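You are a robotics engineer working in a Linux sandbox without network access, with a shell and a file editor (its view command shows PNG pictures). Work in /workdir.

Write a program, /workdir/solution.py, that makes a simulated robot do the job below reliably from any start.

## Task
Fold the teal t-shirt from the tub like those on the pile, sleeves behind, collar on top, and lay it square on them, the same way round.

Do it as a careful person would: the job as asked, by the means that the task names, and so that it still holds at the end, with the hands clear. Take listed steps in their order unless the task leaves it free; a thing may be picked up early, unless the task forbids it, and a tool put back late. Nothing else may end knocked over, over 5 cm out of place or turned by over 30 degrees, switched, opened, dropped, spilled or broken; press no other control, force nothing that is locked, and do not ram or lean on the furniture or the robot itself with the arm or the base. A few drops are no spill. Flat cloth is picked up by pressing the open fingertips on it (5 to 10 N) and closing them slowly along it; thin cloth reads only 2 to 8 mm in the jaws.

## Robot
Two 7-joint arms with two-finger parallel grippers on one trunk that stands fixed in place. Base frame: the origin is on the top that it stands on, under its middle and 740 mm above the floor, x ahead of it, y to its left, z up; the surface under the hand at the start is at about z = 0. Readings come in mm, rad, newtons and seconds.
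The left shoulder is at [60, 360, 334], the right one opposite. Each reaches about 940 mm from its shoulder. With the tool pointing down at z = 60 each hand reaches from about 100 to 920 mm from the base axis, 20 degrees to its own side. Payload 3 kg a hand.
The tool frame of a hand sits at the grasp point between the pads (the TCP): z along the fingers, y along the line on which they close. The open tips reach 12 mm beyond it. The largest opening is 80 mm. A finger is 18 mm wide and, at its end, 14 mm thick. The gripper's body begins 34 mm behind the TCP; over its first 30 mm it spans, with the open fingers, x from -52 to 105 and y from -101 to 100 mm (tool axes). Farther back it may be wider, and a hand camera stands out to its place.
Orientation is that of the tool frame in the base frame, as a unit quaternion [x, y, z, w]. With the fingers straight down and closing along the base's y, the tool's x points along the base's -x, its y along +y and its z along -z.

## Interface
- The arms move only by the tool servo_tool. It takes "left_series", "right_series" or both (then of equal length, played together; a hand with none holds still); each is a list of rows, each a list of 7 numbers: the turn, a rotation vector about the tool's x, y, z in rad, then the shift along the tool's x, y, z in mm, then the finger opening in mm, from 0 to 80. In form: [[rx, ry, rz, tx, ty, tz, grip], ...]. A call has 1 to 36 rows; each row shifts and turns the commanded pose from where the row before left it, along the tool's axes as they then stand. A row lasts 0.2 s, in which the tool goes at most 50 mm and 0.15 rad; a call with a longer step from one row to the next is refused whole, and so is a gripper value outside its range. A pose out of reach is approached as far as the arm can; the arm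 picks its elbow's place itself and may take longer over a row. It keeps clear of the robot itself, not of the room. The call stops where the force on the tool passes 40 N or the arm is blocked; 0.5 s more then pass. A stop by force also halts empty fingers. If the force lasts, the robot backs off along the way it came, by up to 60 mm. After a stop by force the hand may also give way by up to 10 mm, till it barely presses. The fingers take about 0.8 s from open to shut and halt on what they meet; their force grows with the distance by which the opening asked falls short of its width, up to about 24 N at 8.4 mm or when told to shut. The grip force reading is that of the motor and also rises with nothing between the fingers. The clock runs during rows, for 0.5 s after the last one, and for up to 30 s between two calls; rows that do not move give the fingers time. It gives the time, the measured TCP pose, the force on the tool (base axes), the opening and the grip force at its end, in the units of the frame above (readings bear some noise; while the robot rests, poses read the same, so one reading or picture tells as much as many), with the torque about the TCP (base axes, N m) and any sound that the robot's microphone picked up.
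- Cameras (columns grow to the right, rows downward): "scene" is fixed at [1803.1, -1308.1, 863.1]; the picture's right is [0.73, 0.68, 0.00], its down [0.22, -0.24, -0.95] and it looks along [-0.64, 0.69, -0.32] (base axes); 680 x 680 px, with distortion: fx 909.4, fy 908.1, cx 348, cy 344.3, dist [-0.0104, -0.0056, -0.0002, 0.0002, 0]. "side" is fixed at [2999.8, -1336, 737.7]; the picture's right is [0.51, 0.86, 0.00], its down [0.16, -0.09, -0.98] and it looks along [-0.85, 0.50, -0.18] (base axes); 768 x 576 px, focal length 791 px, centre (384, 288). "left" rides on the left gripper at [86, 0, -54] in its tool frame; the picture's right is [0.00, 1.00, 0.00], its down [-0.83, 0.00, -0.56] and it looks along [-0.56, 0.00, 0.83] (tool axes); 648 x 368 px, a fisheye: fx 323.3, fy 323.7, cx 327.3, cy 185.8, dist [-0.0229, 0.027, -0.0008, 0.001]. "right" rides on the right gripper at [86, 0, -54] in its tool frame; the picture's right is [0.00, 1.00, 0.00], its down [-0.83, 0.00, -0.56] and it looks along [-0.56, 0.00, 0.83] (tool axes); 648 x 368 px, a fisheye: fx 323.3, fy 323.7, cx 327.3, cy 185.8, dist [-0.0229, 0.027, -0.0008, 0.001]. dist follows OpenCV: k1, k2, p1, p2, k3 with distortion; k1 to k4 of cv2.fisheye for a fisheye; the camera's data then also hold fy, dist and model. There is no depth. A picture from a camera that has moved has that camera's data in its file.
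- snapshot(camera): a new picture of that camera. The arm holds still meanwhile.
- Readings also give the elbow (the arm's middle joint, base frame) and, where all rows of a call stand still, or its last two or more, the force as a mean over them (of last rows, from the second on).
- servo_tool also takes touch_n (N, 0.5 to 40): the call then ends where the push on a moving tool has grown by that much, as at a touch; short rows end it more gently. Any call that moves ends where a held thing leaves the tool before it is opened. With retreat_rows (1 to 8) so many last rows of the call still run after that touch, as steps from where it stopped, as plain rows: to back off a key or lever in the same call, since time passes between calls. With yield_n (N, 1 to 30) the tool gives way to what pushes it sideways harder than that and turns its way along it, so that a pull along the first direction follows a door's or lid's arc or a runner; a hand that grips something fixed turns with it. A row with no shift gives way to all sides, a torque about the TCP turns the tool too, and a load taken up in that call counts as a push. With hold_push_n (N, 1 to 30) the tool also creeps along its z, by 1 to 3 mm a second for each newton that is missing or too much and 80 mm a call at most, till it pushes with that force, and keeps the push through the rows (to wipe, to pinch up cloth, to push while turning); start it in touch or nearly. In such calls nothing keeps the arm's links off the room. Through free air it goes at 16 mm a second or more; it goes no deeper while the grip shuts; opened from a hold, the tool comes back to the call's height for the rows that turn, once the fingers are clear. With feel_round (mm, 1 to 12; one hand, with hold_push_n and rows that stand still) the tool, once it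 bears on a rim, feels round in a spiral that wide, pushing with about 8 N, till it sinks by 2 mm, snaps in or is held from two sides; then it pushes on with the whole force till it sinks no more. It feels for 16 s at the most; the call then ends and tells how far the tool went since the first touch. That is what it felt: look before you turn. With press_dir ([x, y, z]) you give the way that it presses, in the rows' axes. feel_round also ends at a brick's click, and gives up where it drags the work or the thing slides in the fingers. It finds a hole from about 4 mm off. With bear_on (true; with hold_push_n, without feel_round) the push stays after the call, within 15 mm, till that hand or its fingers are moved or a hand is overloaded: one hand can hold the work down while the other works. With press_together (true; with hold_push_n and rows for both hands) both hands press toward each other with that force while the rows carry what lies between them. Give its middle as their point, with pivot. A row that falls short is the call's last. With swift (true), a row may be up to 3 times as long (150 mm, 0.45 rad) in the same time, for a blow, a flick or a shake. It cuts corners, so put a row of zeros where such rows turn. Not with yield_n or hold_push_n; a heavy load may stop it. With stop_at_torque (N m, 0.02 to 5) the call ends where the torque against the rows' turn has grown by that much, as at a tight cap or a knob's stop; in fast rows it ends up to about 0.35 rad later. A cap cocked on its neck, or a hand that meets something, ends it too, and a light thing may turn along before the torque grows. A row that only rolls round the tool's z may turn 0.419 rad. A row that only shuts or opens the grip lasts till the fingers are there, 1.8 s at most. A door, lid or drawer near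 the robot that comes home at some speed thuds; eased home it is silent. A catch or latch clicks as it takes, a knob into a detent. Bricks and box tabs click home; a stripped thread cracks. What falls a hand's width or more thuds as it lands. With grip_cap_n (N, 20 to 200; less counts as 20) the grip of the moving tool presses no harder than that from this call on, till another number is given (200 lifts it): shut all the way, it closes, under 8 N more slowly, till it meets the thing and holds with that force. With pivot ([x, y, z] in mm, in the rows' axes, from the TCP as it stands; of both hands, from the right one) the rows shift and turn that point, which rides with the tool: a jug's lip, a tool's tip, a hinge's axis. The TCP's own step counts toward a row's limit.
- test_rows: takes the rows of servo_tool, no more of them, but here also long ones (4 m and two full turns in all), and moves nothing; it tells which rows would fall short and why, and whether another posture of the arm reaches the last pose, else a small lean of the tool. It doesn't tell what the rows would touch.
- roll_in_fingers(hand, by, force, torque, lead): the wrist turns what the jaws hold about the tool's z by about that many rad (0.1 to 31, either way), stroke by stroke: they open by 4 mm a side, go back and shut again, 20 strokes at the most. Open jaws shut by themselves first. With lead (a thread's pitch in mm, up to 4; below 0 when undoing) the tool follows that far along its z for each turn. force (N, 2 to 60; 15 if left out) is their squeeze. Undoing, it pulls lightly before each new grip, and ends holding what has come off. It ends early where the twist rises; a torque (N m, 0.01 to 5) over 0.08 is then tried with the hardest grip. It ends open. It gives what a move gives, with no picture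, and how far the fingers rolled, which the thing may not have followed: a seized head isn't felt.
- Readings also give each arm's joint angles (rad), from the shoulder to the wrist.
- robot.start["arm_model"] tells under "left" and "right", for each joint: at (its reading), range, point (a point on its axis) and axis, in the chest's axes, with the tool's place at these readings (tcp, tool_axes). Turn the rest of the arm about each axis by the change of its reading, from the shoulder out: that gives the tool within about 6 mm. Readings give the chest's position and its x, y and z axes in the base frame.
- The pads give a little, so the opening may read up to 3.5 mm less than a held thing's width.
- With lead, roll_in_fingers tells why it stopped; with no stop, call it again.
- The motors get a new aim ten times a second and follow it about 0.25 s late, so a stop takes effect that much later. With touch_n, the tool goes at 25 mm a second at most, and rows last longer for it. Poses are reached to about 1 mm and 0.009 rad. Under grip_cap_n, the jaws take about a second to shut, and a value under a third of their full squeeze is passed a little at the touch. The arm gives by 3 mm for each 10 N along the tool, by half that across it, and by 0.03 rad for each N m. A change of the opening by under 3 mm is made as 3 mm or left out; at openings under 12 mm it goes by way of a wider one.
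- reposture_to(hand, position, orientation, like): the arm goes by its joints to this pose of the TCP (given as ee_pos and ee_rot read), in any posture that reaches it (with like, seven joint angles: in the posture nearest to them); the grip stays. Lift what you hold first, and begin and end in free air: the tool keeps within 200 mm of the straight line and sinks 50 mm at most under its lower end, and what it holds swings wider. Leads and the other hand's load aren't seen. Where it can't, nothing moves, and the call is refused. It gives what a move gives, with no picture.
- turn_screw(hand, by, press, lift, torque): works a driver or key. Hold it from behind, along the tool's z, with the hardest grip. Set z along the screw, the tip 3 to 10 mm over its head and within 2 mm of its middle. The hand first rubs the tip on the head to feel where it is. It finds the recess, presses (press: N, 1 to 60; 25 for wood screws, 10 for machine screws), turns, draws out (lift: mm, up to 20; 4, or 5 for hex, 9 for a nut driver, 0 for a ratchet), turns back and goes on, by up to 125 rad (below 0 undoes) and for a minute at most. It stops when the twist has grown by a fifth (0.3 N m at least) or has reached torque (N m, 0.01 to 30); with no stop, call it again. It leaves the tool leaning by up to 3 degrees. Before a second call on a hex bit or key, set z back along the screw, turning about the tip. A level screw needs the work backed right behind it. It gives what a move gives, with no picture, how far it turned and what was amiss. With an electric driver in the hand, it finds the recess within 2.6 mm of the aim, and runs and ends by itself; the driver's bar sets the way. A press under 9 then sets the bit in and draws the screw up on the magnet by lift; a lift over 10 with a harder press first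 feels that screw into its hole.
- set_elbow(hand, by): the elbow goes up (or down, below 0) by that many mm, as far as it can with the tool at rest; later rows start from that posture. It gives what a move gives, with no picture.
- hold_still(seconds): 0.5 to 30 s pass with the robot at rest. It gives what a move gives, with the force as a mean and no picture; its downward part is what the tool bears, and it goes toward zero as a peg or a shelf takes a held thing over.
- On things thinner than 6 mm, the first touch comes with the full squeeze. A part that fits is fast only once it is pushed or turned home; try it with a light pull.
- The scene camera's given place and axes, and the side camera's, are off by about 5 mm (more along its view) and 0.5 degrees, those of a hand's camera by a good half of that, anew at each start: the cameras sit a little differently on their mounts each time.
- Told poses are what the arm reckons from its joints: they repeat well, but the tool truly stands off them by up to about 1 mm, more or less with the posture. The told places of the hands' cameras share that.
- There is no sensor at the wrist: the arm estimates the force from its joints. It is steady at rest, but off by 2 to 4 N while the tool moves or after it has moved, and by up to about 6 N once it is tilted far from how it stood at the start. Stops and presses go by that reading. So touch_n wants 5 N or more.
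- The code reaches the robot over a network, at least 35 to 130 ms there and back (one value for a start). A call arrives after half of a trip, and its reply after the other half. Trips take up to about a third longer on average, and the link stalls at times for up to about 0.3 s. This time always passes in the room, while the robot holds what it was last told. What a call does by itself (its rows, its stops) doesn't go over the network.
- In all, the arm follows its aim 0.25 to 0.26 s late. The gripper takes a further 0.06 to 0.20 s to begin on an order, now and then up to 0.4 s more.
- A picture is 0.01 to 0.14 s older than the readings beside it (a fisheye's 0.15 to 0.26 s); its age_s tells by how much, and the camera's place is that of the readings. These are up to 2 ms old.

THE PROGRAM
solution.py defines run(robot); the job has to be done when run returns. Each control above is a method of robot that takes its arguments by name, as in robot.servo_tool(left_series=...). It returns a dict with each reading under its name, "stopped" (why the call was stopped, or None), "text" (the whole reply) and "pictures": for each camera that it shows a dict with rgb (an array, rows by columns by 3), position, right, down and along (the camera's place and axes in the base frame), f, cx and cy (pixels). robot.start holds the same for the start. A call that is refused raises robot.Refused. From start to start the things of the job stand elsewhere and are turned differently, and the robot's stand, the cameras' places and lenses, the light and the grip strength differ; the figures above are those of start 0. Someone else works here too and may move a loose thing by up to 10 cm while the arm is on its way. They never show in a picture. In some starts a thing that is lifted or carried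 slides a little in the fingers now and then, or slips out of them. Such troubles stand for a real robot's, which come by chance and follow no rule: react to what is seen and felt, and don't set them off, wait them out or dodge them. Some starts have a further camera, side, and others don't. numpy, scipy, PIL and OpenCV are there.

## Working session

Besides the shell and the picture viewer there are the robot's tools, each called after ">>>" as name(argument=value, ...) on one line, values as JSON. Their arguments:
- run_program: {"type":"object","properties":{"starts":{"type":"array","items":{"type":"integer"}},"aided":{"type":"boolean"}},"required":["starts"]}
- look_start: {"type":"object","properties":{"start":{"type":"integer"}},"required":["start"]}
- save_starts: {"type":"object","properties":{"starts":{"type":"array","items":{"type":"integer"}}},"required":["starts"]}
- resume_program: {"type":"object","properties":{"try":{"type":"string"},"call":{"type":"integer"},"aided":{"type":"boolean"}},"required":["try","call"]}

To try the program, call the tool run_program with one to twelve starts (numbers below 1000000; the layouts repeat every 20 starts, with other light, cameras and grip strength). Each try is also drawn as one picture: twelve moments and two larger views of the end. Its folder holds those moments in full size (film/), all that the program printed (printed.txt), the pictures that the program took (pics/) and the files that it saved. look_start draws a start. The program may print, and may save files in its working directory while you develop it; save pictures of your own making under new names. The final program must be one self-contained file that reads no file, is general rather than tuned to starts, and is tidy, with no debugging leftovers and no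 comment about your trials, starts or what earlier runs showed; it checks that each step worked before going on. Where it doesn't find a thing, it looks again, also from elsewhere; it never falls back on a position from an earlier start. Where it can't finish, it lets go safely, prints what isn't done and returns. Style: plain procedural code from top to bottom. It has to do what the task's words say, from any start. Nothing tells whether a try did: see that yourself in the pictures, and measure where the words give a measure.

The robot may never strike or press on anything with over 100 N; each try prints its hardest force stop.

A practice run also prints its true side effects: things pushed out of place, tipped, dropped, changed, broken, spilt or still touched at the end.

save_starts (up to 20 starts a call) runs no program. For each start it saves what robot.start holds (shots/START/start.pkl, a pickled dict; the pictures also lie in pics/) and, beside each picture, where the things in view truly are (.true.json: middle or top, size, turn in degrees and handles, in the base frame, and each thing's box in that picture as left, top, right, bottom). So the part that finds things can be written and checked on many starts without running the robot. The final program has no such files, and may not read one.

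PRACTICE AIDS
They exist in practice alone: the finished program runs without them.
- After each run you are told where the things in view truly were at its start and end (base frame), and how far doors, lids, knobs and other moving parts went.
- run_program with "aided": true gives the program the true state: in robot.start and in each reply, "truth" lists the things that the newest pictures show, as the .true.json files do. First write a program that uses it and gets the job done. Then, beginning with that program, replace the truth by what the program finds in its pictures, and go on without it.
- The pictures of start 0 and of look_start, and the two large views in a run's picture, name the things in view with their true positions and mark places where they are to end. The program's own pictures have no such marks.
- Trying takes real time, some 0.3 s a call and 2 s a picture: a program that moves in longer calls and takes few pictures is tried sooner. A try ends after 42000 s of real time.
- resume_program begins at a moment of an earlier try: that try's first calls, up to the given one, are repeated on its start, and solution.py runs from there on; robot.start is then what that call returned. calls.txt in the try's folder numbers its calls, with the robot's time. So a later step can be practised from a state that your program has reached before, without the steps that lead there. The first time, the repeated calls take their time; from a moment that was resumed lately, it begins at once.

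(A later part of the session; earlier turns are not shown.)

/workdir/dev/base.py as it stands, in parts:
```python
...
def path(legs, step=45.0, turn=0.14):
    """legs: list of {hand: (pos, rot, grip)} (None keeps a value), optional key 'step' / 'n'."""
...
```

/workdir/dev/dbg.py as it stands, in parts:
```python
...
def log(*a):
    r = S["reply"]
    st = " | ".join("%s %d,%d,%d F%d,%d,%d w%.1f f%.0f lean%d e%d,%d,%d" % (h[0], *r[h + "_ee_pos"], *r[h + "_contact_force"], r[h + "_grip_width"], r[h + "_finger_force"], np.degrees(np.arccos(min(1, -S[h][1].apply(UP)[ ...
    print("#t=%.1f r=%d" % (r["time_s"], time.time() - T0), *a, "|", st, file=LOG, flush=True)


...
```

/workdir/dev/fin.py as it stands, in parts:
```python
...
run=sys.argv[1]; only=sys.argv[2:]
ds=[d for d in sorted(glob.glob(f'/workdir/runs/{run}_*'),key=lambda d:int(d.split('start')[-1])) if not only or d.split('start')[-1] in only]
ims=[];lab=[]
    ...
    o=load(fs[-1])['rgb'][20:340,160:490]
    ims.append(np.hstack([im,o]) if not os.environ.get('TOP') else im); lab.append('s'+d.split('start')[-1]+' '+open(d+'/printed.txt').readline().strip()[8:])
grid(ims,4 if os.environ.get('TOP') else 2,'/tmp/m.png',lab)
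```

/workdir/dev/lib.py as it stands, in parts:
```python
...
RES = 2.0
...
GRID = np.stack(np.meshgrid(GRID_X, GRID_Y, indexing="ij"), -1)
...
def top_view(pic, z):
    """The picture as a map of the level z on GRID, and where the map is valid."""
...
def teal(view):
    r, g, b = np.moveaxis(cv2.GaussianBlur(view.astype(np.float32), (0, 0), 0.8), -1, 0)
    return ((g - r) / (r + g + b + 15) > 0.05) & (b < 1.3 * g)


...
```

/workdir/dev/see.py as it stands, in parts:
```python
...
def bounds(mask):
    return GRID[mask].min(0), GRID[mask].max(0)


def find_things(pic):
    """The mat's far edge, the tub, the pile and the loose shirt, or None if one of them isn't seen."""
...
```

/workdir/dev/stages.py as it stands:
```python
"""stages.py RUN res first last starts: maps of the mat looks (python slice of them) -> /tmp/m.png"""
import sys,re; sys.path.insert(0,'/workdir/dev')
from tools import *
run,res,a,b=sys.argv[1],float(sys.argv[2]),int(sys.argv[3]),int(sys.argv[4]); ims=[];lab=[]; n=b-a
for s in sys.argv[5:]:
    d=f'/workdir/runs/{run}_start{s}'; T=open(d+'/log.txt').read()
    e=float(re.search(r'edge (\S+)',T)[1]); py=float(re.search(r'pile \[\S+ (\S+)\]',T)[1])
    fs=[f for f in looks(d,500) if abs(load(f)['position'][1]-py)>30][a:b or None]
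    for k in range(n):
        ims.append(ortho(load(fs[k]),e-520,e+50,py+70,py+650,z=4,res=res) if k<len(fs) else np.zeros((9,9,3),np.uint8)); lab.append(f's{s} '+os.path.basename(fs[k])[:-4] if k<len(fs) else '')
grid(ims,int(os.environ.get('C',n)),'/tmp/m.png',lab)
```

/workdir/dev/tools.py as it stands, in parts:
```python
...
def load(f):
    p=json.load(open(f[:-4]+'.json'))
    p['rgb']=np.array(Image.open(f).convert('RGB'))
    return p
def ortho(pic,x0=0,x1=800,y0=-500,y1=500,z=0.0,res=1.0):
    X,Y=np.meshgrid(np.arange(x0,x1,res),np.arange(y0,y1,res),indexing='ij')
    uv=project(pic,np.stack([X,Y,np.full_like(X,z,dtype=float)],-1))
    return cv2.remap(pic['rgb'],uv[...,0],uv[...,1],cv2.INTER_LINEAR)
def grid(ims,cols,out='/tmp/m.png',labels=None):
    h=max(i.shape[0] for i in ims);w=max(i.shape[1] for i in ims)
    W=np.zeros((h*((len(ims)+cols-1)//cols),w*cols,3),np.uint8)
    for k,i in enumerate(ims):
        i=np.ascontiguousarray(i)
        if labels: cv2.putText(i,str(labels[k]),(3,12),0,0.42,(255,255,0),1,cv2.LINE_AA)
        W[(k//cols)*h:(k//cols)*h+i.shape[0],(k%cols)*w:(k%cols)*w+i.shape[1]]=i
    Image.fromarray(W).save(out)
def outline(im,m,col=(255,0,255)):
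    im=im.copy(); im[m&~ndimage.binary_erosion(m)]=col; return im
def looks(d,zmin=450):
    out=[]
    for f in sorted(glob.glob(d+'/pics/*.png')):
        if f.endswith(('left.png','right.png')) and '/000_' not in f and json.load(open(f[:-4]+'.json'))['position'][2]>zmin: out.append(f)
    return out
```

View /tmp/m.png

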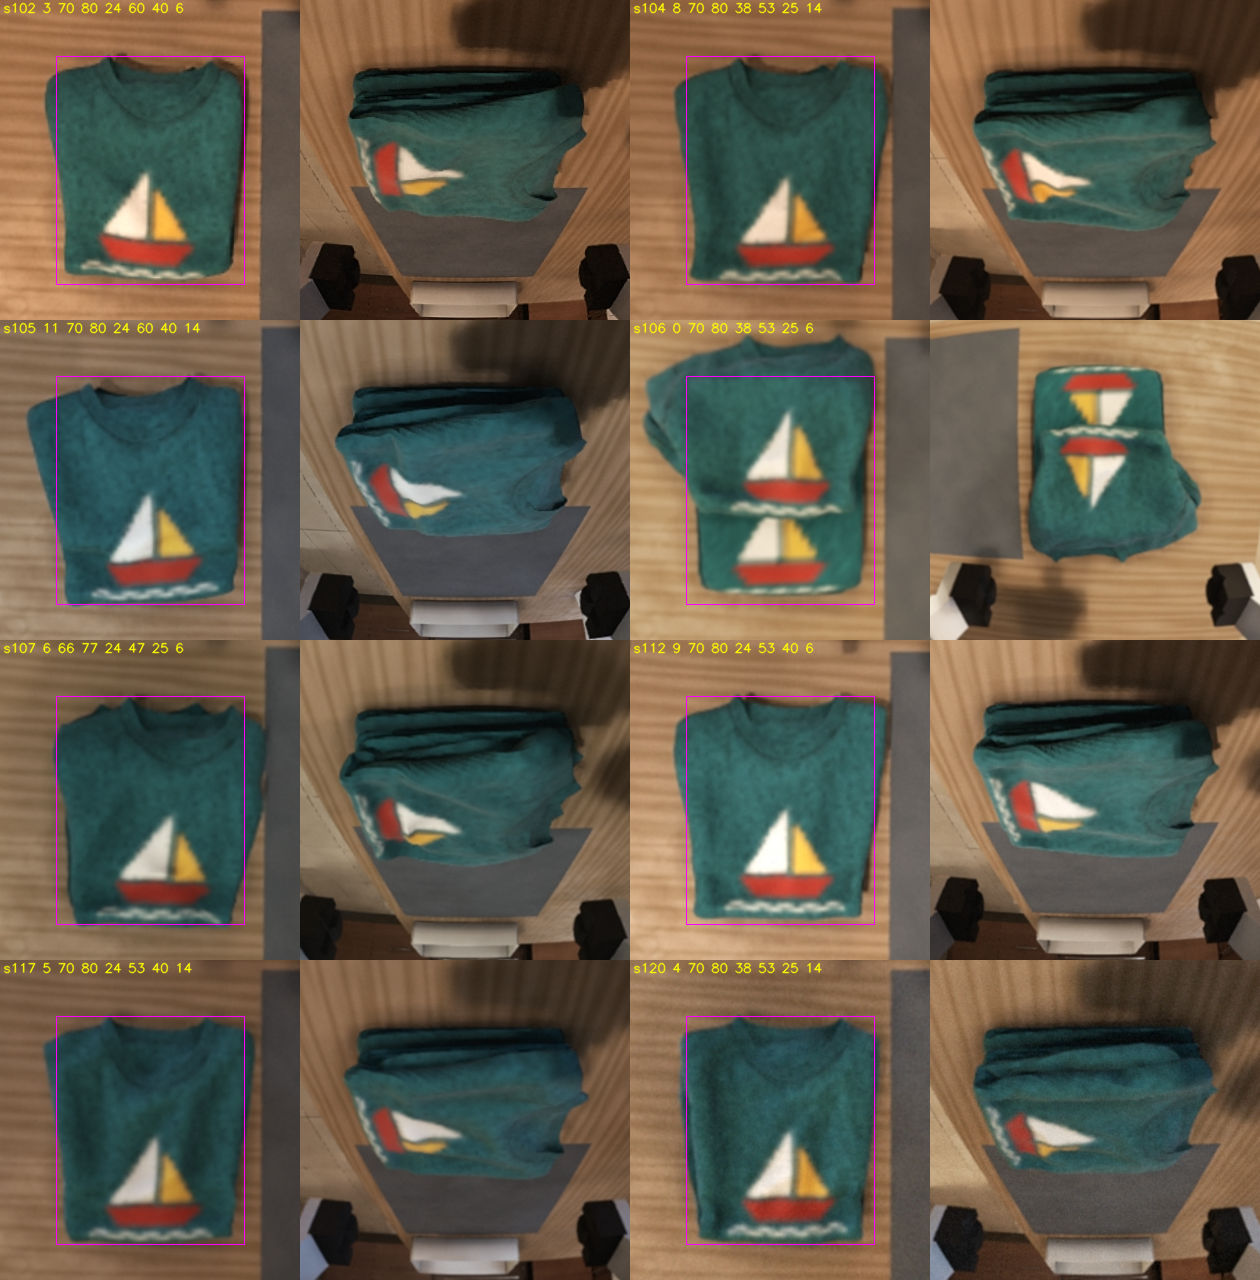

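```bash
cd /workdir; ls runs/016_start120 runs/016_start120/film; for s in 120 105 102 104 112 107 117; do grep truth runs/016_start$s/log.txt | tail -1 | cut -c1-400; done; cat runs/016_start120/log.txt | cut -c1-210 | grep -v truth | tail -75
```

```text
runs/016_start120:
calls.txt
film
film.png
log.txt
pics
printed.txt
solution.py

runs/016_start120/film:
00_0s.png
01_13s.png
02_28s.png
03_41s.png
04_57s.png
05_71s.png
06_93s.png
07_108s.png
08_124s.png
09_138s.png
10_155s.png
11_168s.png
    truth {'centre': [544.0, -326.0, 54.0], 'top_z': 79.0, 'own_corners': [[459.0, -382.0, 50.0], [448.0, -304.0, 50.0], [490.0, -369.0, 49.0], [485.0, -290.0, 59.0]], 'lies_open': 0.28, 'neck': [430.0, -313.0, 43.0]}
    truth {'centre': [441.0, -231.0, 55.0], 'top_z': 75.0, 'own_corners': [[356.0, -290.0, 60.0], [341.0, -188.0, 49.0], [385.0, -259.0, 49.0], [375.0, -208.0, 61.0]], 'lies_open': 0.27, 'neck': [339.0, -234.0, 43.0]}
    truth {'centre': [489.0, -179.0, 56.0], 'top_z': 75.0, 'own_corners': [[404.0, -204.0, 52.0], [380.0, -111.0, 49.0], [467.0, -232.0, 52.0], [415.0, -145.0, 58.0]], 'lies_open': 0.26, 'neck': [385.0, -167.0, 46.0]}
    truth {'centre': [494.0, -173.0, 55.0], 'top_z': 79.0, 'own_corners': [[402.0, -224.0, 52.0], [398.0, -109.0, 51.0], [437.0, -199.0, 48.0], [436.0, -150.0, 60.0]], 'lies_open': 0.27, 'neck': [388.0, -164.0, 43.0]}
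    truth {'centre': [538.0, -225.0, 53.0], 'top_z': 74.0, 'own_corners': [[445.0, -282.0, 47.0], [453.0, -192.0, 49.0], [482.0, -257.0, 47.0], [477.0, -206.0, 58.0]], 'lies_open': 0.29, 'neck': [427.0, -216.0, 43.0]}
    truth {'centre': [548.0, -319.0, 57.0], 'top_z': 81.0, 'own_corners': [[465.0, -354.0, 52.0], [460.0, -285.0, 47.0], [495.0, -348.0, 57.0], [482.0, -312.0, 55.0]], 'lies_open': 0.27, 'neck': [439.0, -297.0, 43.0]}
    truth {'centre': [492.0, -175.0, 55.0], 'top_z': 75.0, 'own_corners': [[402.0, -215.0, 57.0], [387.0, -106.0, 47.0], [447.0, -200.0, 48.0], [430.0, -152.0, 59.0]], 'lies_open': 0.28, 'neck': [381.0, -168.0, 43.0]}
    pile [538.0, -324.0] -0.0 [217.0, 181.0] top 34.6
    edge 708.0 tub [376.0, 296.0] [706.0, 570.0]
    far [699.2, 210.2] 3 95
#t=13.2 r=75 move 12 {}  | l 379,479,419 F0,0,0 w80.0 f0 lean0 e-100,430,609 | r 429,-249,399 F2,-3,0 w80.0 f0 lean0 e-33,-374,647
    pinch left [694.3, 210.0] -87
#t=16.9 r=185 move 15 {}  | l 695,211,19 F0,1,2 w40.0 f0 lean19 e313,205,471 | r 429,-250,400 F1,-2,0 w80.0 f0 lean0 e-33,-374,647
#t=19.6 r=485 move 5 {'hold_push_n': 7, 'grip_cap_n': 20}  | l 695,211,18 F-2,1,7 w1.7 f25 lean19 e314,206,470 | r 429,-249,400 F1,-2,0 w80.0 f0 lean0 e-33,-374,647
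#t=22.0 r=718 move 9 {}  | l 697,29,25 F0,0,-1 w1.7 f25 lean0 e316,195,449 | r 429,-249,400 F1,-2,0 w80.0 f0 lean0 e-33,-374,647
#t=23.2 r=816 move 1 {}  | l 697,29,24 F0,0,-1 w44.1 f0 lean0 e316,195,449 | r 429,-249,400 F1,-2,0 w80.0 f0 lean0 e-33,-374,647
#t=27.6 r=906 move 19 {}  | l 378,477,420 F0,0,0 w80.0 f0 lean0 e-99,449,605 | r 463,30,615 F0,-1,-1 w80.0 f0 lean24 e83,-318,657
#t=27.6 r=911 snap | l 378,477,420 F0,0,0 w80.0 f0 lean0 e-99,449,605 | r 463,30,615 F0,-1,-1 w80.0 f0 lean24 e83,-318,657
    far [731.8, 45.4] -30 1
    pinch right [727.5, 47.9] 60
#t=32.4 r=998 move 20 {}  | l 378,477,420 F0,0,0 w80.0 f0 lean0 e-100,448,604 | r 727,51,18 F1,-2,0 w40.0 f0 lean4 e339,-197,379
#t=35.2 r=1300 move 5 {'hold_push_n': 7, 'grip_cap_n': 20}  | l 378,477,421 F0,0,0 w80.0 f0 lean0 e-100,448,604 | r 727,52,16 F-3,-2,6 w2.6 f23 lean4 e341,-198,374
#t=37.3 r=1523 move 7 {}  | l 378,477,420 F0,0,0 w80.0 f0 lean0 e-100,448,604 | r 696,43,76 F3,-1,-1 w2.6 f23 lean34 e360,-305,448
#t=40.7 r=1854 move 14 {}  | l 450,184,515 F0,0,0 w80.0 f0 lean24 e-6,477,632 | r 697,43,76 F2,-1,-1 w2.6 f23 lean34 e360,-305,448
#t=40.7 r=1862 snap | l 450,184,515 F0,0,0 w80.0 f0 lean24 e-6,477,632 | r 697,43,76 F2,-1,-1 w2.6 f23 lean34 e360,-305,448
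    near [487.6, 105.2] [474.7, 111.7]
    pinch left [479.1, 114.0] -62
#t=45.3 r=2305 move 19 {}  | l 481,114,19 F1,1,2 w40.0 f0 lean0 e238,230,574 | r 697,43,76 F2,-1,-1 w2.6 f23 lean34 e360,-305,448
#t=48.1 r=2613 move 5 {'hold_push_n': 7, 'grip_cap_n': 20}  | l 482,114,17 F2,2,6 w3.5 f22 lean0 e238,228,573 | r 697,43,76 F2,-1,-1 w2.6 f23 lean34 e360,-305,448
    place 0 [400.0, 10.0] 0
#t=51.8 r=3044 move 13 {}  | l 602,122,386 F0,0,0 w3.2 f21 lean0 e164,311,639 | r 599,-104,389 F1,-1,-1 w2.6 f24 lean0 e170,-316,638
#t=57.5 r=3456 move 21 {'touch_n': 5} row 21 (left hand): the force on the tool changed by as muc | l 600,237,390 F0,-3,-1 w3.2 f21 lean0 e135,343,650 | r 599,-218,388 F0,1,0 w2.6 f23 lean0 e137,-339,650
    half 228
#t=61.1 r=3593 move 11 {'swift': True}  | l 519,234,390 F0,-2,0 w3.2 f22 lean0 e63,370,660 | r 519,-214,390 F2,0,0 w2.6 f23 lean0 e62,-345,660
#t=65.2 r=3725 move 17 {}  | l 400,233,65 F1,-1,1 w3.2 f21 lean0 e174,309,636 | r 399,-213,65 F3,2,0 w2.6 f23 lean0 e183,-319,634
#t=66.8 r=3767 move 1 {}  | l 400,233,65 F1,1,1 w43.2 f0 lean0 e175,311,635 | r 400,-213,65 F3,0,1 w44.4 f0 lean0 e184,-320,633
#t=70.7 r=3779 move 16 {}  | l 380,480,420 F0,0,0 w80.0 f0 lean0 e-96,425,613 | r 462,32,614 F0,-2,-2 w80.0 f0 lean24 e80,-315,657
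#t=70.7 r=3783 snap | l 380,480,420 F0,0,0 w80.0 f0 lean0 e-96,425,613 | r 462,32,614 F0,-2,-2 w80.0 f0 lean24 e80,-315,657
    pinch left [620.0, 164.0] -90 right [622.0, -104.0] 90
#t=75.5 r=3815 move 20 {}  | l 618,165,16 F0,0,0 w40.0 f0 lean0 e297,253,531 | r 621,-104,17 F1,-1,2 w40.3 f0 lean0 e313,-266,518
#t=78.6 r=3919 move 5 {'hold_push_n': 7, 'grip_cap_n': 20}  | l 618,163,14 F0,1,8 w3.8 f25 lean0 e299,254,528 | r 622,-103,15 F0,-1,6 w4.1 f25 lean0 e314,-265,515
    place 1 [660.0, 10.0] 0
#t=82.0 r=4002 move 11 {}  | l 509,126,446 F0,0,0 w3.8 f25 lean0 e86,349,659 | r 509,-111,447 F0,-2,0 w4.1 f25 lean0 e85,-335,659
#t=84.5 r=4053 move 9 {'touch_n': 5} row 8 (right hand): the force on the tool changed by as muc | l 508,162,450 F0,-2,0 w3.8 f25 lean0 e74,364,659 | r 509,-144,449 F2,0,0 w4.1 f25 lean0 e71,-341,660
    half 153
#t=88.1 r=4136 move 12 {'swift': True}  | l 662,159,46 F1,-1,0 w3.8 f25 lean0 e305,261,526 | r 662,-139,48 F-1,0,0 w4.1 f25 lean0 e317,-288,522
#t=89.3 r=4181 move 1 {}  | l 661,159,44 F1,0,0 w43.8 f0 lean0 e305,261,525 | r 662,-140,45 F1,0,2 w44.1 f0 lean0 e317,-288,520
#t=93.1 r=4206 move 16 {}  | l 379,479,419 F0,0,0 w79.8 f0 lean0 e-95,405,617 | r 461,32,615 F2,-3,0 w80.0 f0 lean24 e77,-314,657
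#t=93.1 r=4209 snap | l 379,479,419 F0,0,0 w79.8 f0 lean0 e-95,405,617 | r 461,32,615 F2,-3,0 w80.0 f0 lean24 e77,-314,657
    fit 0.836 neck [276.2, -5.3] hem [695.4, 21.2] len 420 hemwidth 326 misfit 2.3 print 6980.0
    pinch left [677.5, 90.2] -178 right [315.1, 77.4] 2
#t=99.7 r=4285 move 28 {}  | l 676,89,17 F1,1,0 w39.7 f0 lean0 e321,234,483 | r 314,79,18 F0,-1,1 w40.0 f0 lean0 e255,-218,553
#t=102.5 r=4484 move 5 {'hold_push_n': 7, 'grip_cap_n': 20}  | l 677,89,15 F0,0,6 w3.5 f22 lean0 e323,234,482 | r 314,80,15 F0,-1,5 w3.5 f25 lean0 e257,-216,551
#t=107.9 r=4893 move 23 {}  | l 678,90,26 F0,0,0 w3.5 f22 lean0 e321,237,487 | r 312,80,27 F0,-2,0 w3.5 f25 lean0 e260,-227,555
#t=109.0 r=4971 move 1 {}  | l 678,90,26 F0,1,0 w25.5 f0 lean0 e320,237,487 | r 312,80,27 F0,-1,0 w25.5 f0 lean0 e260,-228,555
#t=110.2 r=5024 move 3 {}  | l 677,100,135 F0,0,0 w25.5 f0 lean0 e283,256,547 | r 312,89,137 F0,-1,0 w25.5 f0 lean0 e202,-267,613
#t=116.1 r=5055 move 26 {}  | l 381,481,420 F1,2,0 w79.5 f0 lean0 e-94,417,616 | r 460,32,615 F-1,-2,1 w79.8 f0 lean24 e77,-313,656
#t=116.1 r=5058 snap | l 381,481,420 F1,2,0 w79.5 f0 lean0 e-94,417,616 | r 460,32,615 F-1,-2,1 w79.8 f0 lean24 e77,-313,656
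    pinch left [325.2, -82.3] 5 right [687.4, -49.4] 185
#t=121.2 r=5114 move 21 {}  | l 324,-82,17 F0,0,0 w40.3 f0 lean0 e243,204,555 | r 688,-48,19 F0,0,1 w39.7 f0 lean0 e347,-266,457
#t=123.9 r=5312 move 5 {'hold_push_n': 7, 'grip_cap_n': 20}  | l 325,-83,14 F0,0,7 w3.8 f19 lean0 e243,202,554 | r 688,-48,16 F-1,-1,8 w3.8 f22 lean0 e347,-267,456
#t=129.4 r=5716 move 23 {}  | l 323,-83,26 F0,0,0 w3.5 f20 lean0 e243,211,559 | r 689,-49,26 F0,0,1 w3.8 f22 lean0 e345,-267,462
#t=130.5 r=5828 move 1 {}  | l 323,-83,26 F0,0,0 w25.5 f0 lean0 e243,211,559 | r 689,-49,26 F0,0,1 w25.8 f0 lean0 e345,-265,461
#t=131.7 r=5905 move 3 {}  | l 323,-93,136 F0,0,0 w25.5 f0 lean0 e191,256,614 | r 690,-60,135 F2,0,2 w25.8 f0 lean0 e316,-286,522
#t=137.6 r=5939 move 26 {}  | l 380,482,417 F0,0,0 w79.8 f0 lean0 e-88,381,624 | r 502,-320,477 F0,0,-3 w80.0 f0 lean24 e-48,-406,639
#t=137.6 r=5942 snap | l 380,482,417 F0,0,0 w79.8 f0 lean0 e-88,381,624 | r 502,-320,477 F0,0,-3 w80.0 f0 lean24 e-48,-406,639
    pile [538.3, -322.8] 1.4 [219.4, 180.4] top 34.6
#t=140.7 r=5957 move 10 {}  | l 380,479,420 F0,1,-1 w79.8 f0 lean0 e-89,380,624 | r 462,30,475 F2,-4,0 w80.0 f0 lean24 e60,-324,659
#t=140.7 r=5959 snap | l 380,479,420 F0,1,-1 w79.8 f0 lean0 e-89,380,624 | r 462,30,475 F2,-4,0 w80.0 f0 lean24 e60,-324,659
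    widths [173.0, 174.0, 173.0, 172.0, 169.0, 167.0, 169.0, 172.0, 175.0] off 2 -8 len 432
    pinch left [492.6, 58.8] -85 right [501.6, -46.9] 95
#t=145.5 r=6023 move 20 {}  | l 491,57,19 F0,0,0 w43.8 f0 lean8 e275,264,559 | r 502,-44,18 F0,1,4 w43.8 f0 lean4 e279,-256,553
#t=148.5 r=6274 move 5 {'hold_push_n': 7, 'grip_cap_n': 20}  | l 492,55,17 F1,0,7 w7.0 f19 lean8 e277,263,558 | r 502,-44,18 F0,-1,8 w5.2 f21 lean4 e279,-255,553
    short 0 7
#t=155.0 r=6728 move 24 {}  | l 629,-269,67 F0,1,5 w7.0 f20 lean26 e326,171,356 | r 634,-371,70 F-1,-3,1 w5.2 f21 lean3 e285,-363,570
#t=157.5 r=6920 move 1 {}  | l 629,-269,69 F3,1,2 w31.3 f0 lean26 e325,172,358 | r 634,-371,69 F0,-2,0 w32.2 f0 lean3 e285,-363,570
#t=158.8 r=6967 move 3 {}  | l 639,-269,175 F3,0,-1 w31.9 f0 lean29 e329,191,409 | r 645,-370,179 F0,0,2 w32.2 f0 lean0 e233,-357,610
#t=160.8 r=6975 move 6 {}  | l 499,-82,300 F0,0,0 w31.9 f0 lean0 e228,298,607 | r 498,-363,300 F1,0,0 w32.2 f0 lean0 e49,-365,660
#t=164.4 r=6989 move 15 {}  | l 381,481,419 F0,1,0 w80.0 f0 lean0 e-58,289,629 | r 501,-322,376 F0,-4,-3 w79.8 f0 lean24 e-30,-408,644
#t=164.4 r=6992 snap | l 381,481,419 F0,1,0 w80.0 f0 lean0 e-58,289,629 | r 501,-322,376 F0,-4,-3 w79.8 f0 lean24 e-30,-408,644
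#t=167.7 r=7006 move 13 {}  | l 381,480,419 F0,1,1 w80.0 f0 lean0 e-58,289,629 | r 537,-491,222 F2,-1,-1 w79.8 f0 lean20 e160,-385,644
#t=167.7 r=7008 snap | l 381,480,419 F0,1,1 w80.0 f0 lean0 e-58,289,629 | r 537,-491,222 F2,-1,-1 w79.8 f0 lean20 e160,-385,644
```

```bash
cd /workdir; cat > /tmp/t1.py <<'EOF'
import sys,re; sys.path.insert(0,'/workdir/dev')
from tools import *
import lib
exec(open('/workdir/dev/see.py').read(), lib.__dict__)
ims=[];lab=[]
for d in sorted(glob.glob('/workdir/runs/016_*')):
    s=int(d.split('start')[-1]); T=json.load(open(f'/workdir/shots/{s%20}/pics/000_scene.true.json'))['things']
    tub=[t for t in T if 'tub' in t['name']][0]; pile=[t for t in T if t['name'].startswith('folded')][0]
    p=load(looks(d,600)[0]); e,tb,pl,sh=lib.find_things(p); lo,hi=lib.bounds(tb)
    c=np.array(tub['centre'][:2]); eye=np.array(p['position'][:2]); k=1-70/p['position'][2]
    print(s,'true',c-[150,115],c+[150,115],tub.get('turn'),tub.get('size'),'seen',lo,hi,'rim',(eye+(lo-eye)*k).round(),(eye+(hi-eye)*k).round())
    if s in (103,111,120,116):
        im=outline(top_view(p,0)[0],tb); i0=((c-[150,115]-GRID[0,0])/RES).astype(int); i1=((c+[150,115]-GRID[0,0])/RES).astype(int); cv2.rectangle(im,tuple(i0[::-1].tolist()),tuple(i1[::-1].tolist()),(0,255,0),1); ims.append(im[:,100:740]); lab.append(s)
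grid(ims,2,labels=lab)
print([ (t['name'],{k:t[k] for k in t if k not in ('name','box')}) for t in T if 'teal t' not in t['name']])
EOF
python3 /tmp/t1.py; for s in 103 123 111; do grep -v truth runs/016_start$s/log.txt | grep -E "place|half|pinch|tub|force" | cut -c1-200| tail -7; done
```

```text
102 true [340. 445.] [640. 675.] None [230.0, 300.0, 70.0] seen [326. 458.] [652. 740.] rim [341. 421.] [635. 675.]
103 true [332. 141.] [632. 371.] None [230.0, 300.0, 70.0] seen [312. 152.] [638. 416.] rim [329. 146.] [622. 384.]
104 true [340. 445.] [640. 675.] None [230.0, 300.0, 70.0] seen [326. 466.] [656. 748.] rim [341. 429.] [638. 682.]
105 true [293. 388.] [593. 618.] None [230.0, 300.0, 70.0] seen [270. 406.] [598. 686.] rim [291. 374.] [586. 626.]
106 true [379. 197.] [679. 427.] None [230.0, 300.0, 70.0] seen [370. 236.] [696. 460.] rim [381. 221.] [674. 423.]
107 true [397. 302.] [697. 532.] None [230.0, 300.0, 70.0] seen [396. 308.] [710. 580.] rim [404. 286.] [687. 531.]
111 true [281. 193.] [581. 423.] None [230.0, 300.0, 70.0] seen [266. 220.] [600. 460.] rim [287. 207.] [588. 423.]
112 true [402. 388.] [702. 618.] None [230.0, 300.0, 70.0] seen [398. 398.] [706. 682.] rim [406. 367.] [684. 623.]
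116 true [240. 445.] [540. 675.] None [230.0, 300.0, 70.0] seen [214. 458.] [548. 746.] rim [241. 421.] [541. 680.]
117 true [354. 431.] [654. 661.] None [230.0, 300.0, 70.0] seen [342. 440.] [656. 726.] rim [356. 405.] [638. 662.]
120 true [383. 289.] [683. 519.] None [230.0, 300.0, 70.0] seen [376. 296.] [706. 570.] rim [386. 275.] [683. 522.]
123 true [332. 141.] [632. 371.] None [230.0, 300.0, 70.0] seen [310. 166.] [646. 406.] rim [327. 158.] [629. 374.]
[('white washing tub', {'centre': [482.0, 256.0, 35.0], 'size': [230.0, 300.0, 70.0], 'yaw': 89.0, 'tilt': 0, 'foot_top_z': [0.0, 70.0]})]
    pinch left [562.0, 134.0] -83 right [596.0, -142.0] 97
#t=61.8 r=3523 move 20 {} row 18 (left hand): the force on the tool passed its limit  | l 561,133,81 F-1,1,3 w53.5 f0 lean11 e247,251,578 | r 593,-143,79 F-2,1,-1 w43.6 f0 lean0 e265,-276,573
    if pinch_pair(*(spot(mask, corner - 10 * SIDE[h] * line, across(line)) for h, corner in zip(HANDS, corners))):
  File "solution.py", line 520, in pinch_pair
    return pinch({"left": (left, phi - 180), "right": (right, phi)}, approach, **options)
  File "solution.py", line 508, in pinch
<run_path>.Trouble: stopped in row 18 (left hand): the force on the tool passed its limit at 58 N (the readings are from after the stop); the commanded pose is now the measured one
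    pinch right [568.5, 29.0] 105
    pinch left [378.6, -88.0] -50
    place 8 [360.0, -90.0] 5
    half 234
#t=51.3 r=3429 move 17 {} row 17 (left hand): the force on the tool passed its limit  | l 357,137,84 F0,0,8 w4.2 f18 lean2 e151,304,641 | r 394,-319,70 F0,1,0 w2.6 f22 lean2 e165,-347,643
    carry(*follow(end, way, [(320, 330), (60, 85), (0, 65)], half, phi, 40))
<run_path>.Trouble: stopped in row 17 (left hand): the force on the tool passed its limit at 49 N (the readings are from after the stop); the commanded pose is now the measured one
    pinch right [590.4, 42.8] 87
    pinch left [368.1, -29.6] -68
    place 21 [330.0, -40.0] 0
    half 235
#t=48.5 r=3393 move 17 {} row 17 (left hand): the force on the tool passed its limit  | l 346,185,84 F0,-1,3 w3.2 f23 lean3 e133,317,649 | r 344,-270,69 F0,2,-2 w2.5 f22 lean11 e146,-332,648
    carry(*follow(end, way, [(320, 330), (60, 85), (0, 65)], half, phi, 40))
<run_path>.Trouble: stopped in row 17 (left hand): the force on the tool passed its limit at 50 N (the readings are from after the stop); the commanded pose is now the measured one
```

View /tmp/m.png

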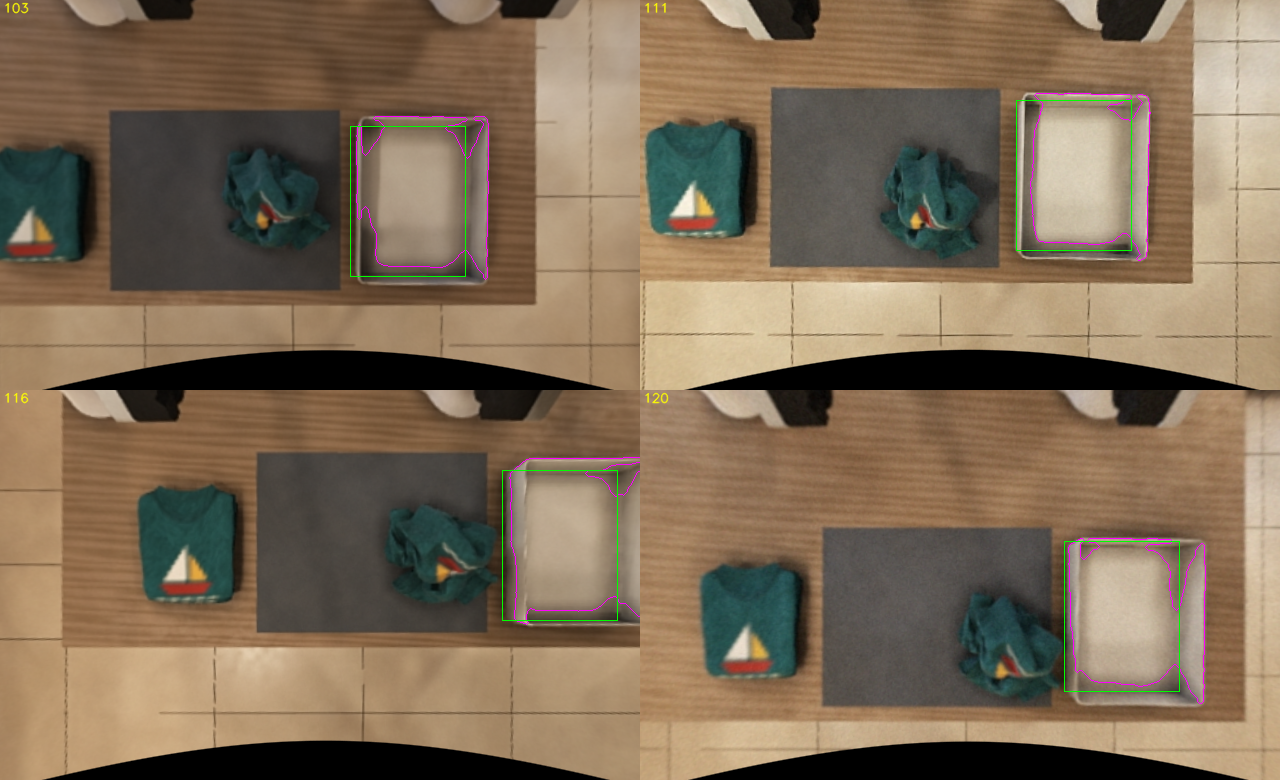

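```bash
cd /workdir; grep -v truth runs/016_start116/log.txt | grep -E "place|half|pinch|fit|swift|test" | cut -c1-190; C=6 python3 dev/stages.py 016 2.6 -6 0 116 105; python3 - <<'EOF'
from PIL import Image
import glob
a=Image.open('/tmp/m.png'); fs=sorted(glob.glob('/workdir/runs/016_start116/film/*.png')); print([f.split('/')[-1] for f in fs], Image.open(fs[0]).size, a.size)
EOF
```

```text
    pinch left [500.1, 369.8] -71
    pinch right [578.6, 156.1] 60
    pinch left [307.2, 234.7] -46
    place 41 [240.0, 220.0] -30
    half 199
#t=63.9 r=3640 move 11 {'swift': True}  | l 441,328,390 F1,0,-1 w4.2 f15 lean0 e-35,371,646 | r 246,-9,389 F0,0,0 w1.8 f16 lean0 e-46,-387,641
    pinch left [570.0, 248.0] -116 right [446.0, -6.0] 64
    place 32 [490.0, 100.0] 0
    half 164
#t=95.0 r=4378 move 14 {'swift': True}  | l 489,260,45 F1,-2,-1 w1.8 f17 lean0 e244,350,604 | r 491,-57,45 F-1,1,0 w3.9 f16 lean0 e270,-284,571
    fit 0.533 neck [156.9, 64.1] hem [527.7, 136.5] len 378 hemwidth 315 misfit 2.4 print 6036.0
    pinch left [220.0, 254.0] -82 right [266.0, -70.0] 98
    place 41 [240.0, 220.0] -30
    half 196
#t=120.4 r=5681 move 11 {'swift': True}  | l 440,327,390 F-1,-2,-1 w4.7 f17 lean0 e-37,307,642 | r 246,-6,389 F0,1,0 w3.9 f17 lean0 e-115,-323,607
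    pinch left [546.0, 210.0] -113 right [446.0, -28.0] 67
    place 32 [490.0, 100.0] 0
    half 156
#t=151.6 r=6803 move 14 {'swift': True}  | l 489,253,45 F0,0,-1 w3.6 f17 lean0 e251,388,597 | r 489,-53,46 F-1,1,0 w3.4 f16 lean0 e333,-405,508
    fit 0.528 neck [166.2, 108.5] hem [533.4, 109.0] len 367 hemwidth 313 misfit 2.2 print 5708.0
['00_0s.png', '01_13s.png', '02_29s.png', '03_40s.png', '04_56s.png', '05_70s.png', '06_80s.png', '07_95s.png', '08_106s.png', '09_120s.png', '10_140s.png', '11_157s.png'] (640, 400) (1344, 440)
```

View /tmp/m.png

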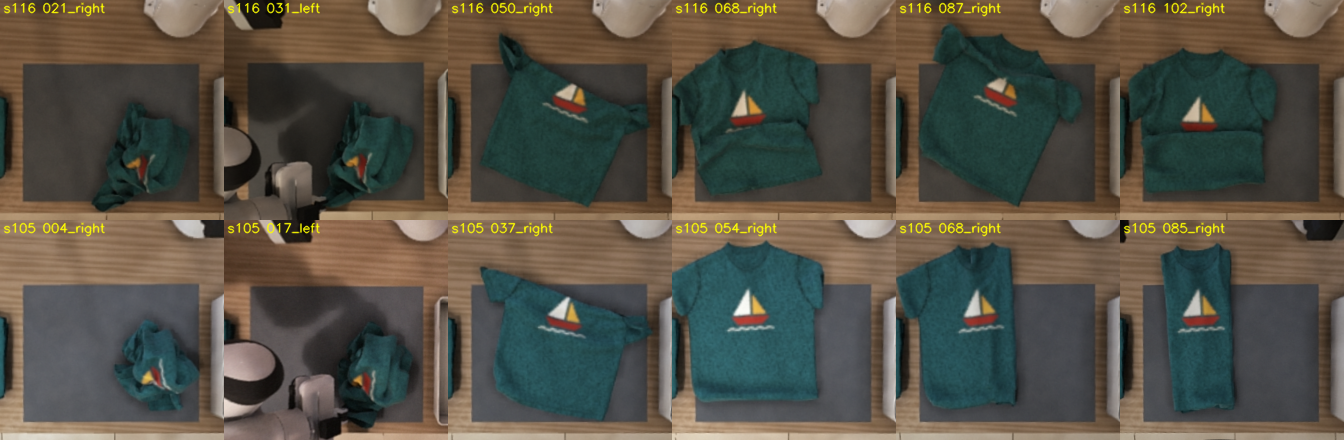

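```bash
cd /workdir; grep -hE "edge|top " runs/016_start1{16,05,11,03,06}/log.txt | grep -v truth| cut -c1-120; sed -n '/t=8[0-9]/,/fit/p' runs/016_start116/log.txt | grep -v truth | cut -c1-200 | head -12; grep -hE "fit |place" runs/016_start*/log.txt | cut -c1-130
```

```text
    pile [388.0, -175.0] -0.0 [217.0, 179.0] top 40.7
    edge 560.0 tub [214.0, 458.0] [548.0, 746.0]
    pile [434.3, -221.5] 1.4 [223.5, 183.1] top 31.4
    edge 604.0 tub [270.0, 406.0] [598.0, 686.0]
    pile [434.8, -220.8] 1.5 [224.2, 184.4] top 31.4
    pile [439.0, -428.0] -0.0 [219.0, 181.0] top 35.0
    edge 610.0 tub [266.0, 220.0] [600.0, 460.0]
    pile [483.0, -468.0] -0.0 [219.0, 181.0] top 38.0
    edge 656.0 tub [312.0, 152.0] [638.0, 416.0]
    pile [528.0, -422.0] 0.0 [217.0, 181.0] top 28.3
    edge 700.0 tub [370.0, 236.0] [696.0, 460.0]
    pile [529.1, -419.9] 1.2 [217.5, 182.2] top 28.3
    if pinch({"right": (end - 12 * way, phi_end)}, floor=top + 2):
#t=80.2 r=3893 move 23 {}  | l 569,247,16 F2,0,-1 w40.0 f0 lean0 e293,330,561 | r 443,-7,17 F0,0,0 w40.3 f0 lean0 e267,-244,558
#t=83.8 r=3991 move 5 {'hold_push_n': 7, 'grip_cap_n': 20}  | l 569,247,14 F0,2,7 w1.8 f17 lean0 e294,329,560 | r 444,-6,15 F-1,0,7 w4.2 f14 lean0 e268,-242,556
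    place 32 [490.0, 100.0] 0
#t=87.5 r=4086 move 12 {}  | l 341,220,448 F1,0,-1 w1.8 f16 lean0 e-112,366,611 | r 342,-20,447 F-1,0,0 w3.9 f16 lean0 e-11,-346,652
#t=90.4 r=4141 move 9 {'touch_n': 5} row 9 (right hand): the force on the tool changed by as muc | l 340,263,450 F2,-1,0 w1.8 f17 lean0 e-124,367,602 | r 340,-63,450 F0,2,-1 w3.9 f16 lean0 e-36,-360,6
    half 164
#t=95.0 r=4378 move 14 {'swift': True}  | l 489,260,45 F1,-2,-1 w1.8 f17 lean0 e244,350,604 | r 491,-57,45 F-1,1,0 w3.9 f16 lean0 e270,-284,571
#t=96.2 r=4457 move 1 {}  | l 489,261,44 F1,0,-1 w44.2 f0 lean0 e243,352,604 | r 491,-58,45 F0,1,0 w43.9 f0 lean0 e271,-285,571
#t=100.3 r=4477 move 16 {}  | l 380,480,420 F0,-1,0 w80.1 f0 lean0 e-72,320,630 | r 313,100,615 F-1,0,0 w80.1 f0 lean24 e34,-313,656
#t=100.3 r=4481 snap | l 380,480,420 F0,-1,0 w80.1 f0 lean0 e-72,320,630 | r 313,100,615 F-1,0,0 w80.1 f0 lean24 e34,-313,656
    fit 0.533 neck [156.9, 64.1] hem [527.7, 136.5] len 378 hemwidth 315 misfit 2.4 print 6036.0
    place 8 [350.0, 200.0] -10
    place 5 [610.0, 150.0] 0
    fit 0.756 neck [226.9, 135.4] hem [637.9, 203.1] len 417 hemwidth 312 misfit 2.2 print 7080.0
    place 7 [350.0, -100.0] 10
    place 8 [350.0, 200.0] -10
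    place 4 [620.0, 150.0] 0
    fit 0.835 neck [234.0, 146.0] hem [654.0, 152.9] len 420 hemwidth 322 misfit 1.8 print 7476.0
    place 24 [290.0, 150.0] -20
    place 7 [520.0, 70.0] 0
    fit 0.813 neck [141.7, 42.7] hem [553.0, 68.8] len 412 hemwidth 328 misfit 1.7 print 6300.0
    place 0 [410.0, -30.0] 0
    place 1 [660.0, -70.0] 0
    fit 0.754 neck [274.0, -84.0] hem [688.0, -65.5] len 414 hemwidth 316 misfit 2.7 print 6860.0
    place 0 [400.0, 10.0] 0
    place 1 [680.0, 20.0] 0
    fit 0.767 neck [323.6, -39.3] hem [729.3, 0.4] len 408 hemwidth 316 misfit 2.0 print 5864.0
    place 21 [330.0, -40.0] 0
    place 1 [410.0, 120.0] -5
    place 1 [670.0, 130.0] 0
    fit 0.742 neck [290.7, 133.9] hem [702.1, 105.2] len 412 hemwidth 312 misfit 1.9 print 6664.0
    place 41 [240.0, 220.0] -30
    place 32 [490.0, 100.0] 0
    fit 0.533 neck [156.9, 64.1] hem [527.7, 136.5] len 378 hemwidth 315 misfit 2.4 print 6036.0
    place 41 [240.0, 220.0] -30
    place 32 [490.0, 100.0] 0
    fit 0.528 neck [166.2, 108.5] hem [533.4, 109.0] len 367 hemwidth 313 misfit 2.2 print 5708.0
    place 8 [350.0, 180.0] -10
    place 3 [620.0, 150.0] 0
    fit 0.757 neck [234.0, 132.0] hem [653.3, 132.2] len 419 hemwidth 316 misfit 2.2 print 6792.0
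    place 0 [400.0, 10.0] 0
    place 1 [660.0, 10.0] 0
    fit 0.836 neck [276.2, -5.3] hem [695.4, 21.2] len 420 hemwidth 326 misfit 2.3 print 6980.0
    place 8 [360.0, -90.0] 5
```

```bash
cd /workdir; cat > dev/meas.py <<'EOF'
"""meas.py RUN: final outline against the pile (mm): collar end, fold end, -y and +y edges at the shoulders and at the fold; strip widths."""
import sys,re; sys.path.insert(0,'/workdir/dev')
from tools import *
run=sys.argv[1]
for d in sorted(glob.glob(f'/workdir/runs/{run}_*'),key=lambda d:int(d.split('start')[-1])):
    s=int(d.split('start')[-1]); T=json.load(open(f'/workdir/shots/{s%20}/pics/000_scene.true.json'))['things']
    px,py=[t for t in T if t['name'].startswith('folded')][0]['centre'][:2]
    fs=looks(d,150); near=[f for f in fs if abs(load(f)['position'][1]-py)<25 and 'right' in f]
    if len(near)<3: continue
    def edges(f,z):
        im=ortho(load(f),px-220,px+180,py-170,py+150,z=z,res=1.0); m=teal(im); m=ndimage.binary_fill_holes(ndimage.binary_opening(m,iterations=2)); L,_=ndimage.label(m); m=L==L[220,170]
        q=np.argwhere(m)-[220,170]; e=lambda a,b:(q[(q[:,0]>a)&(q[:,0]<b),1].min(),q[(q[:,0]>a)&(q[:,0]<b),1].max())
        return np.array([q[:,0].min(),q[:,0].max(),*e(-125,-50),*e(-30,20),*e(50,100)])
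    a=edges(near[0],36); b=edges(near[-1],52); c=np.array([a[:2].mean()]*2+[a[2:].mean()]*6)
    W=re.findall(r'widths.*',open(d+'/log.txt').read()) if os.path.exists(d+'/log.txt') else ['']
    print(s,open(d+'/printed.txt').readline().strip()[8:40],'| pile',(a-c).round().astype(int)[:4],'| end',(b-c).round().astype(int),W[-1][7:].replace('.0','') if W else '')
EOF
python3 dev/meas.py 016; C=7 python3 dev/stages.py 016 2.4 -1 0 102 104 105 107 112 117 120
```

```text
102 3 70 80 24 60 40 6 | pile [-107  107  -90   87] | end [-111  105 -103   91  -97   90  -85   82] [164, 163, 164, 163, 162, 161, 159, 164, 170] off -2 -2 len 437
104 8 70 80 38 53 25 14 | pile [-108  108  -91   87] | end [-108  112 -104  106  -99  102  -87   88] [162, 166, 168, 168, 168, 168, 168, 170, 174] off 2 -8 len 438
105 11 70 80 24 60 40 14 | pile [-109  109  -91   88] | end [-110  116 -122   92 -113   91  -89   87] [161, 163, 167, 168, 171, 171, 171, 171, 177] off -4 0 len 430
106 0 70 80 38 53 25 6 | pile [-106  106  -88   86] | end [-220  178 -168  151 -168  151 -168  151] [168, 171, 170, 168, 167, 165, 167, 169, 163] off 1 -9 len 432
112 9 70 80 24 53 40 6 | pile [-106  106  -89   86] | end [-112  108 -105  105 -102   99  -88   86] [169, 169, 169, 169, 169, 171, 171, 174, 177] off 3 -1 len 430
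117 5 70 80 24 53 40 14 | pile [-106  106  -90   86] | end [-110  110 -105  103  -97   99  -86   86] [166, 166, 168, 170, 172, 170, 170, 174, 174] off -1 -9 len 432
120 4 70 80 38 53 25 14 | pile [-107  107  -90   87] | end [-112  113  -97   99  -97   96  -87   86] [173, 174, 173, 172, 169, 167, 169, 172, 175] off 2 -8 len 432
```

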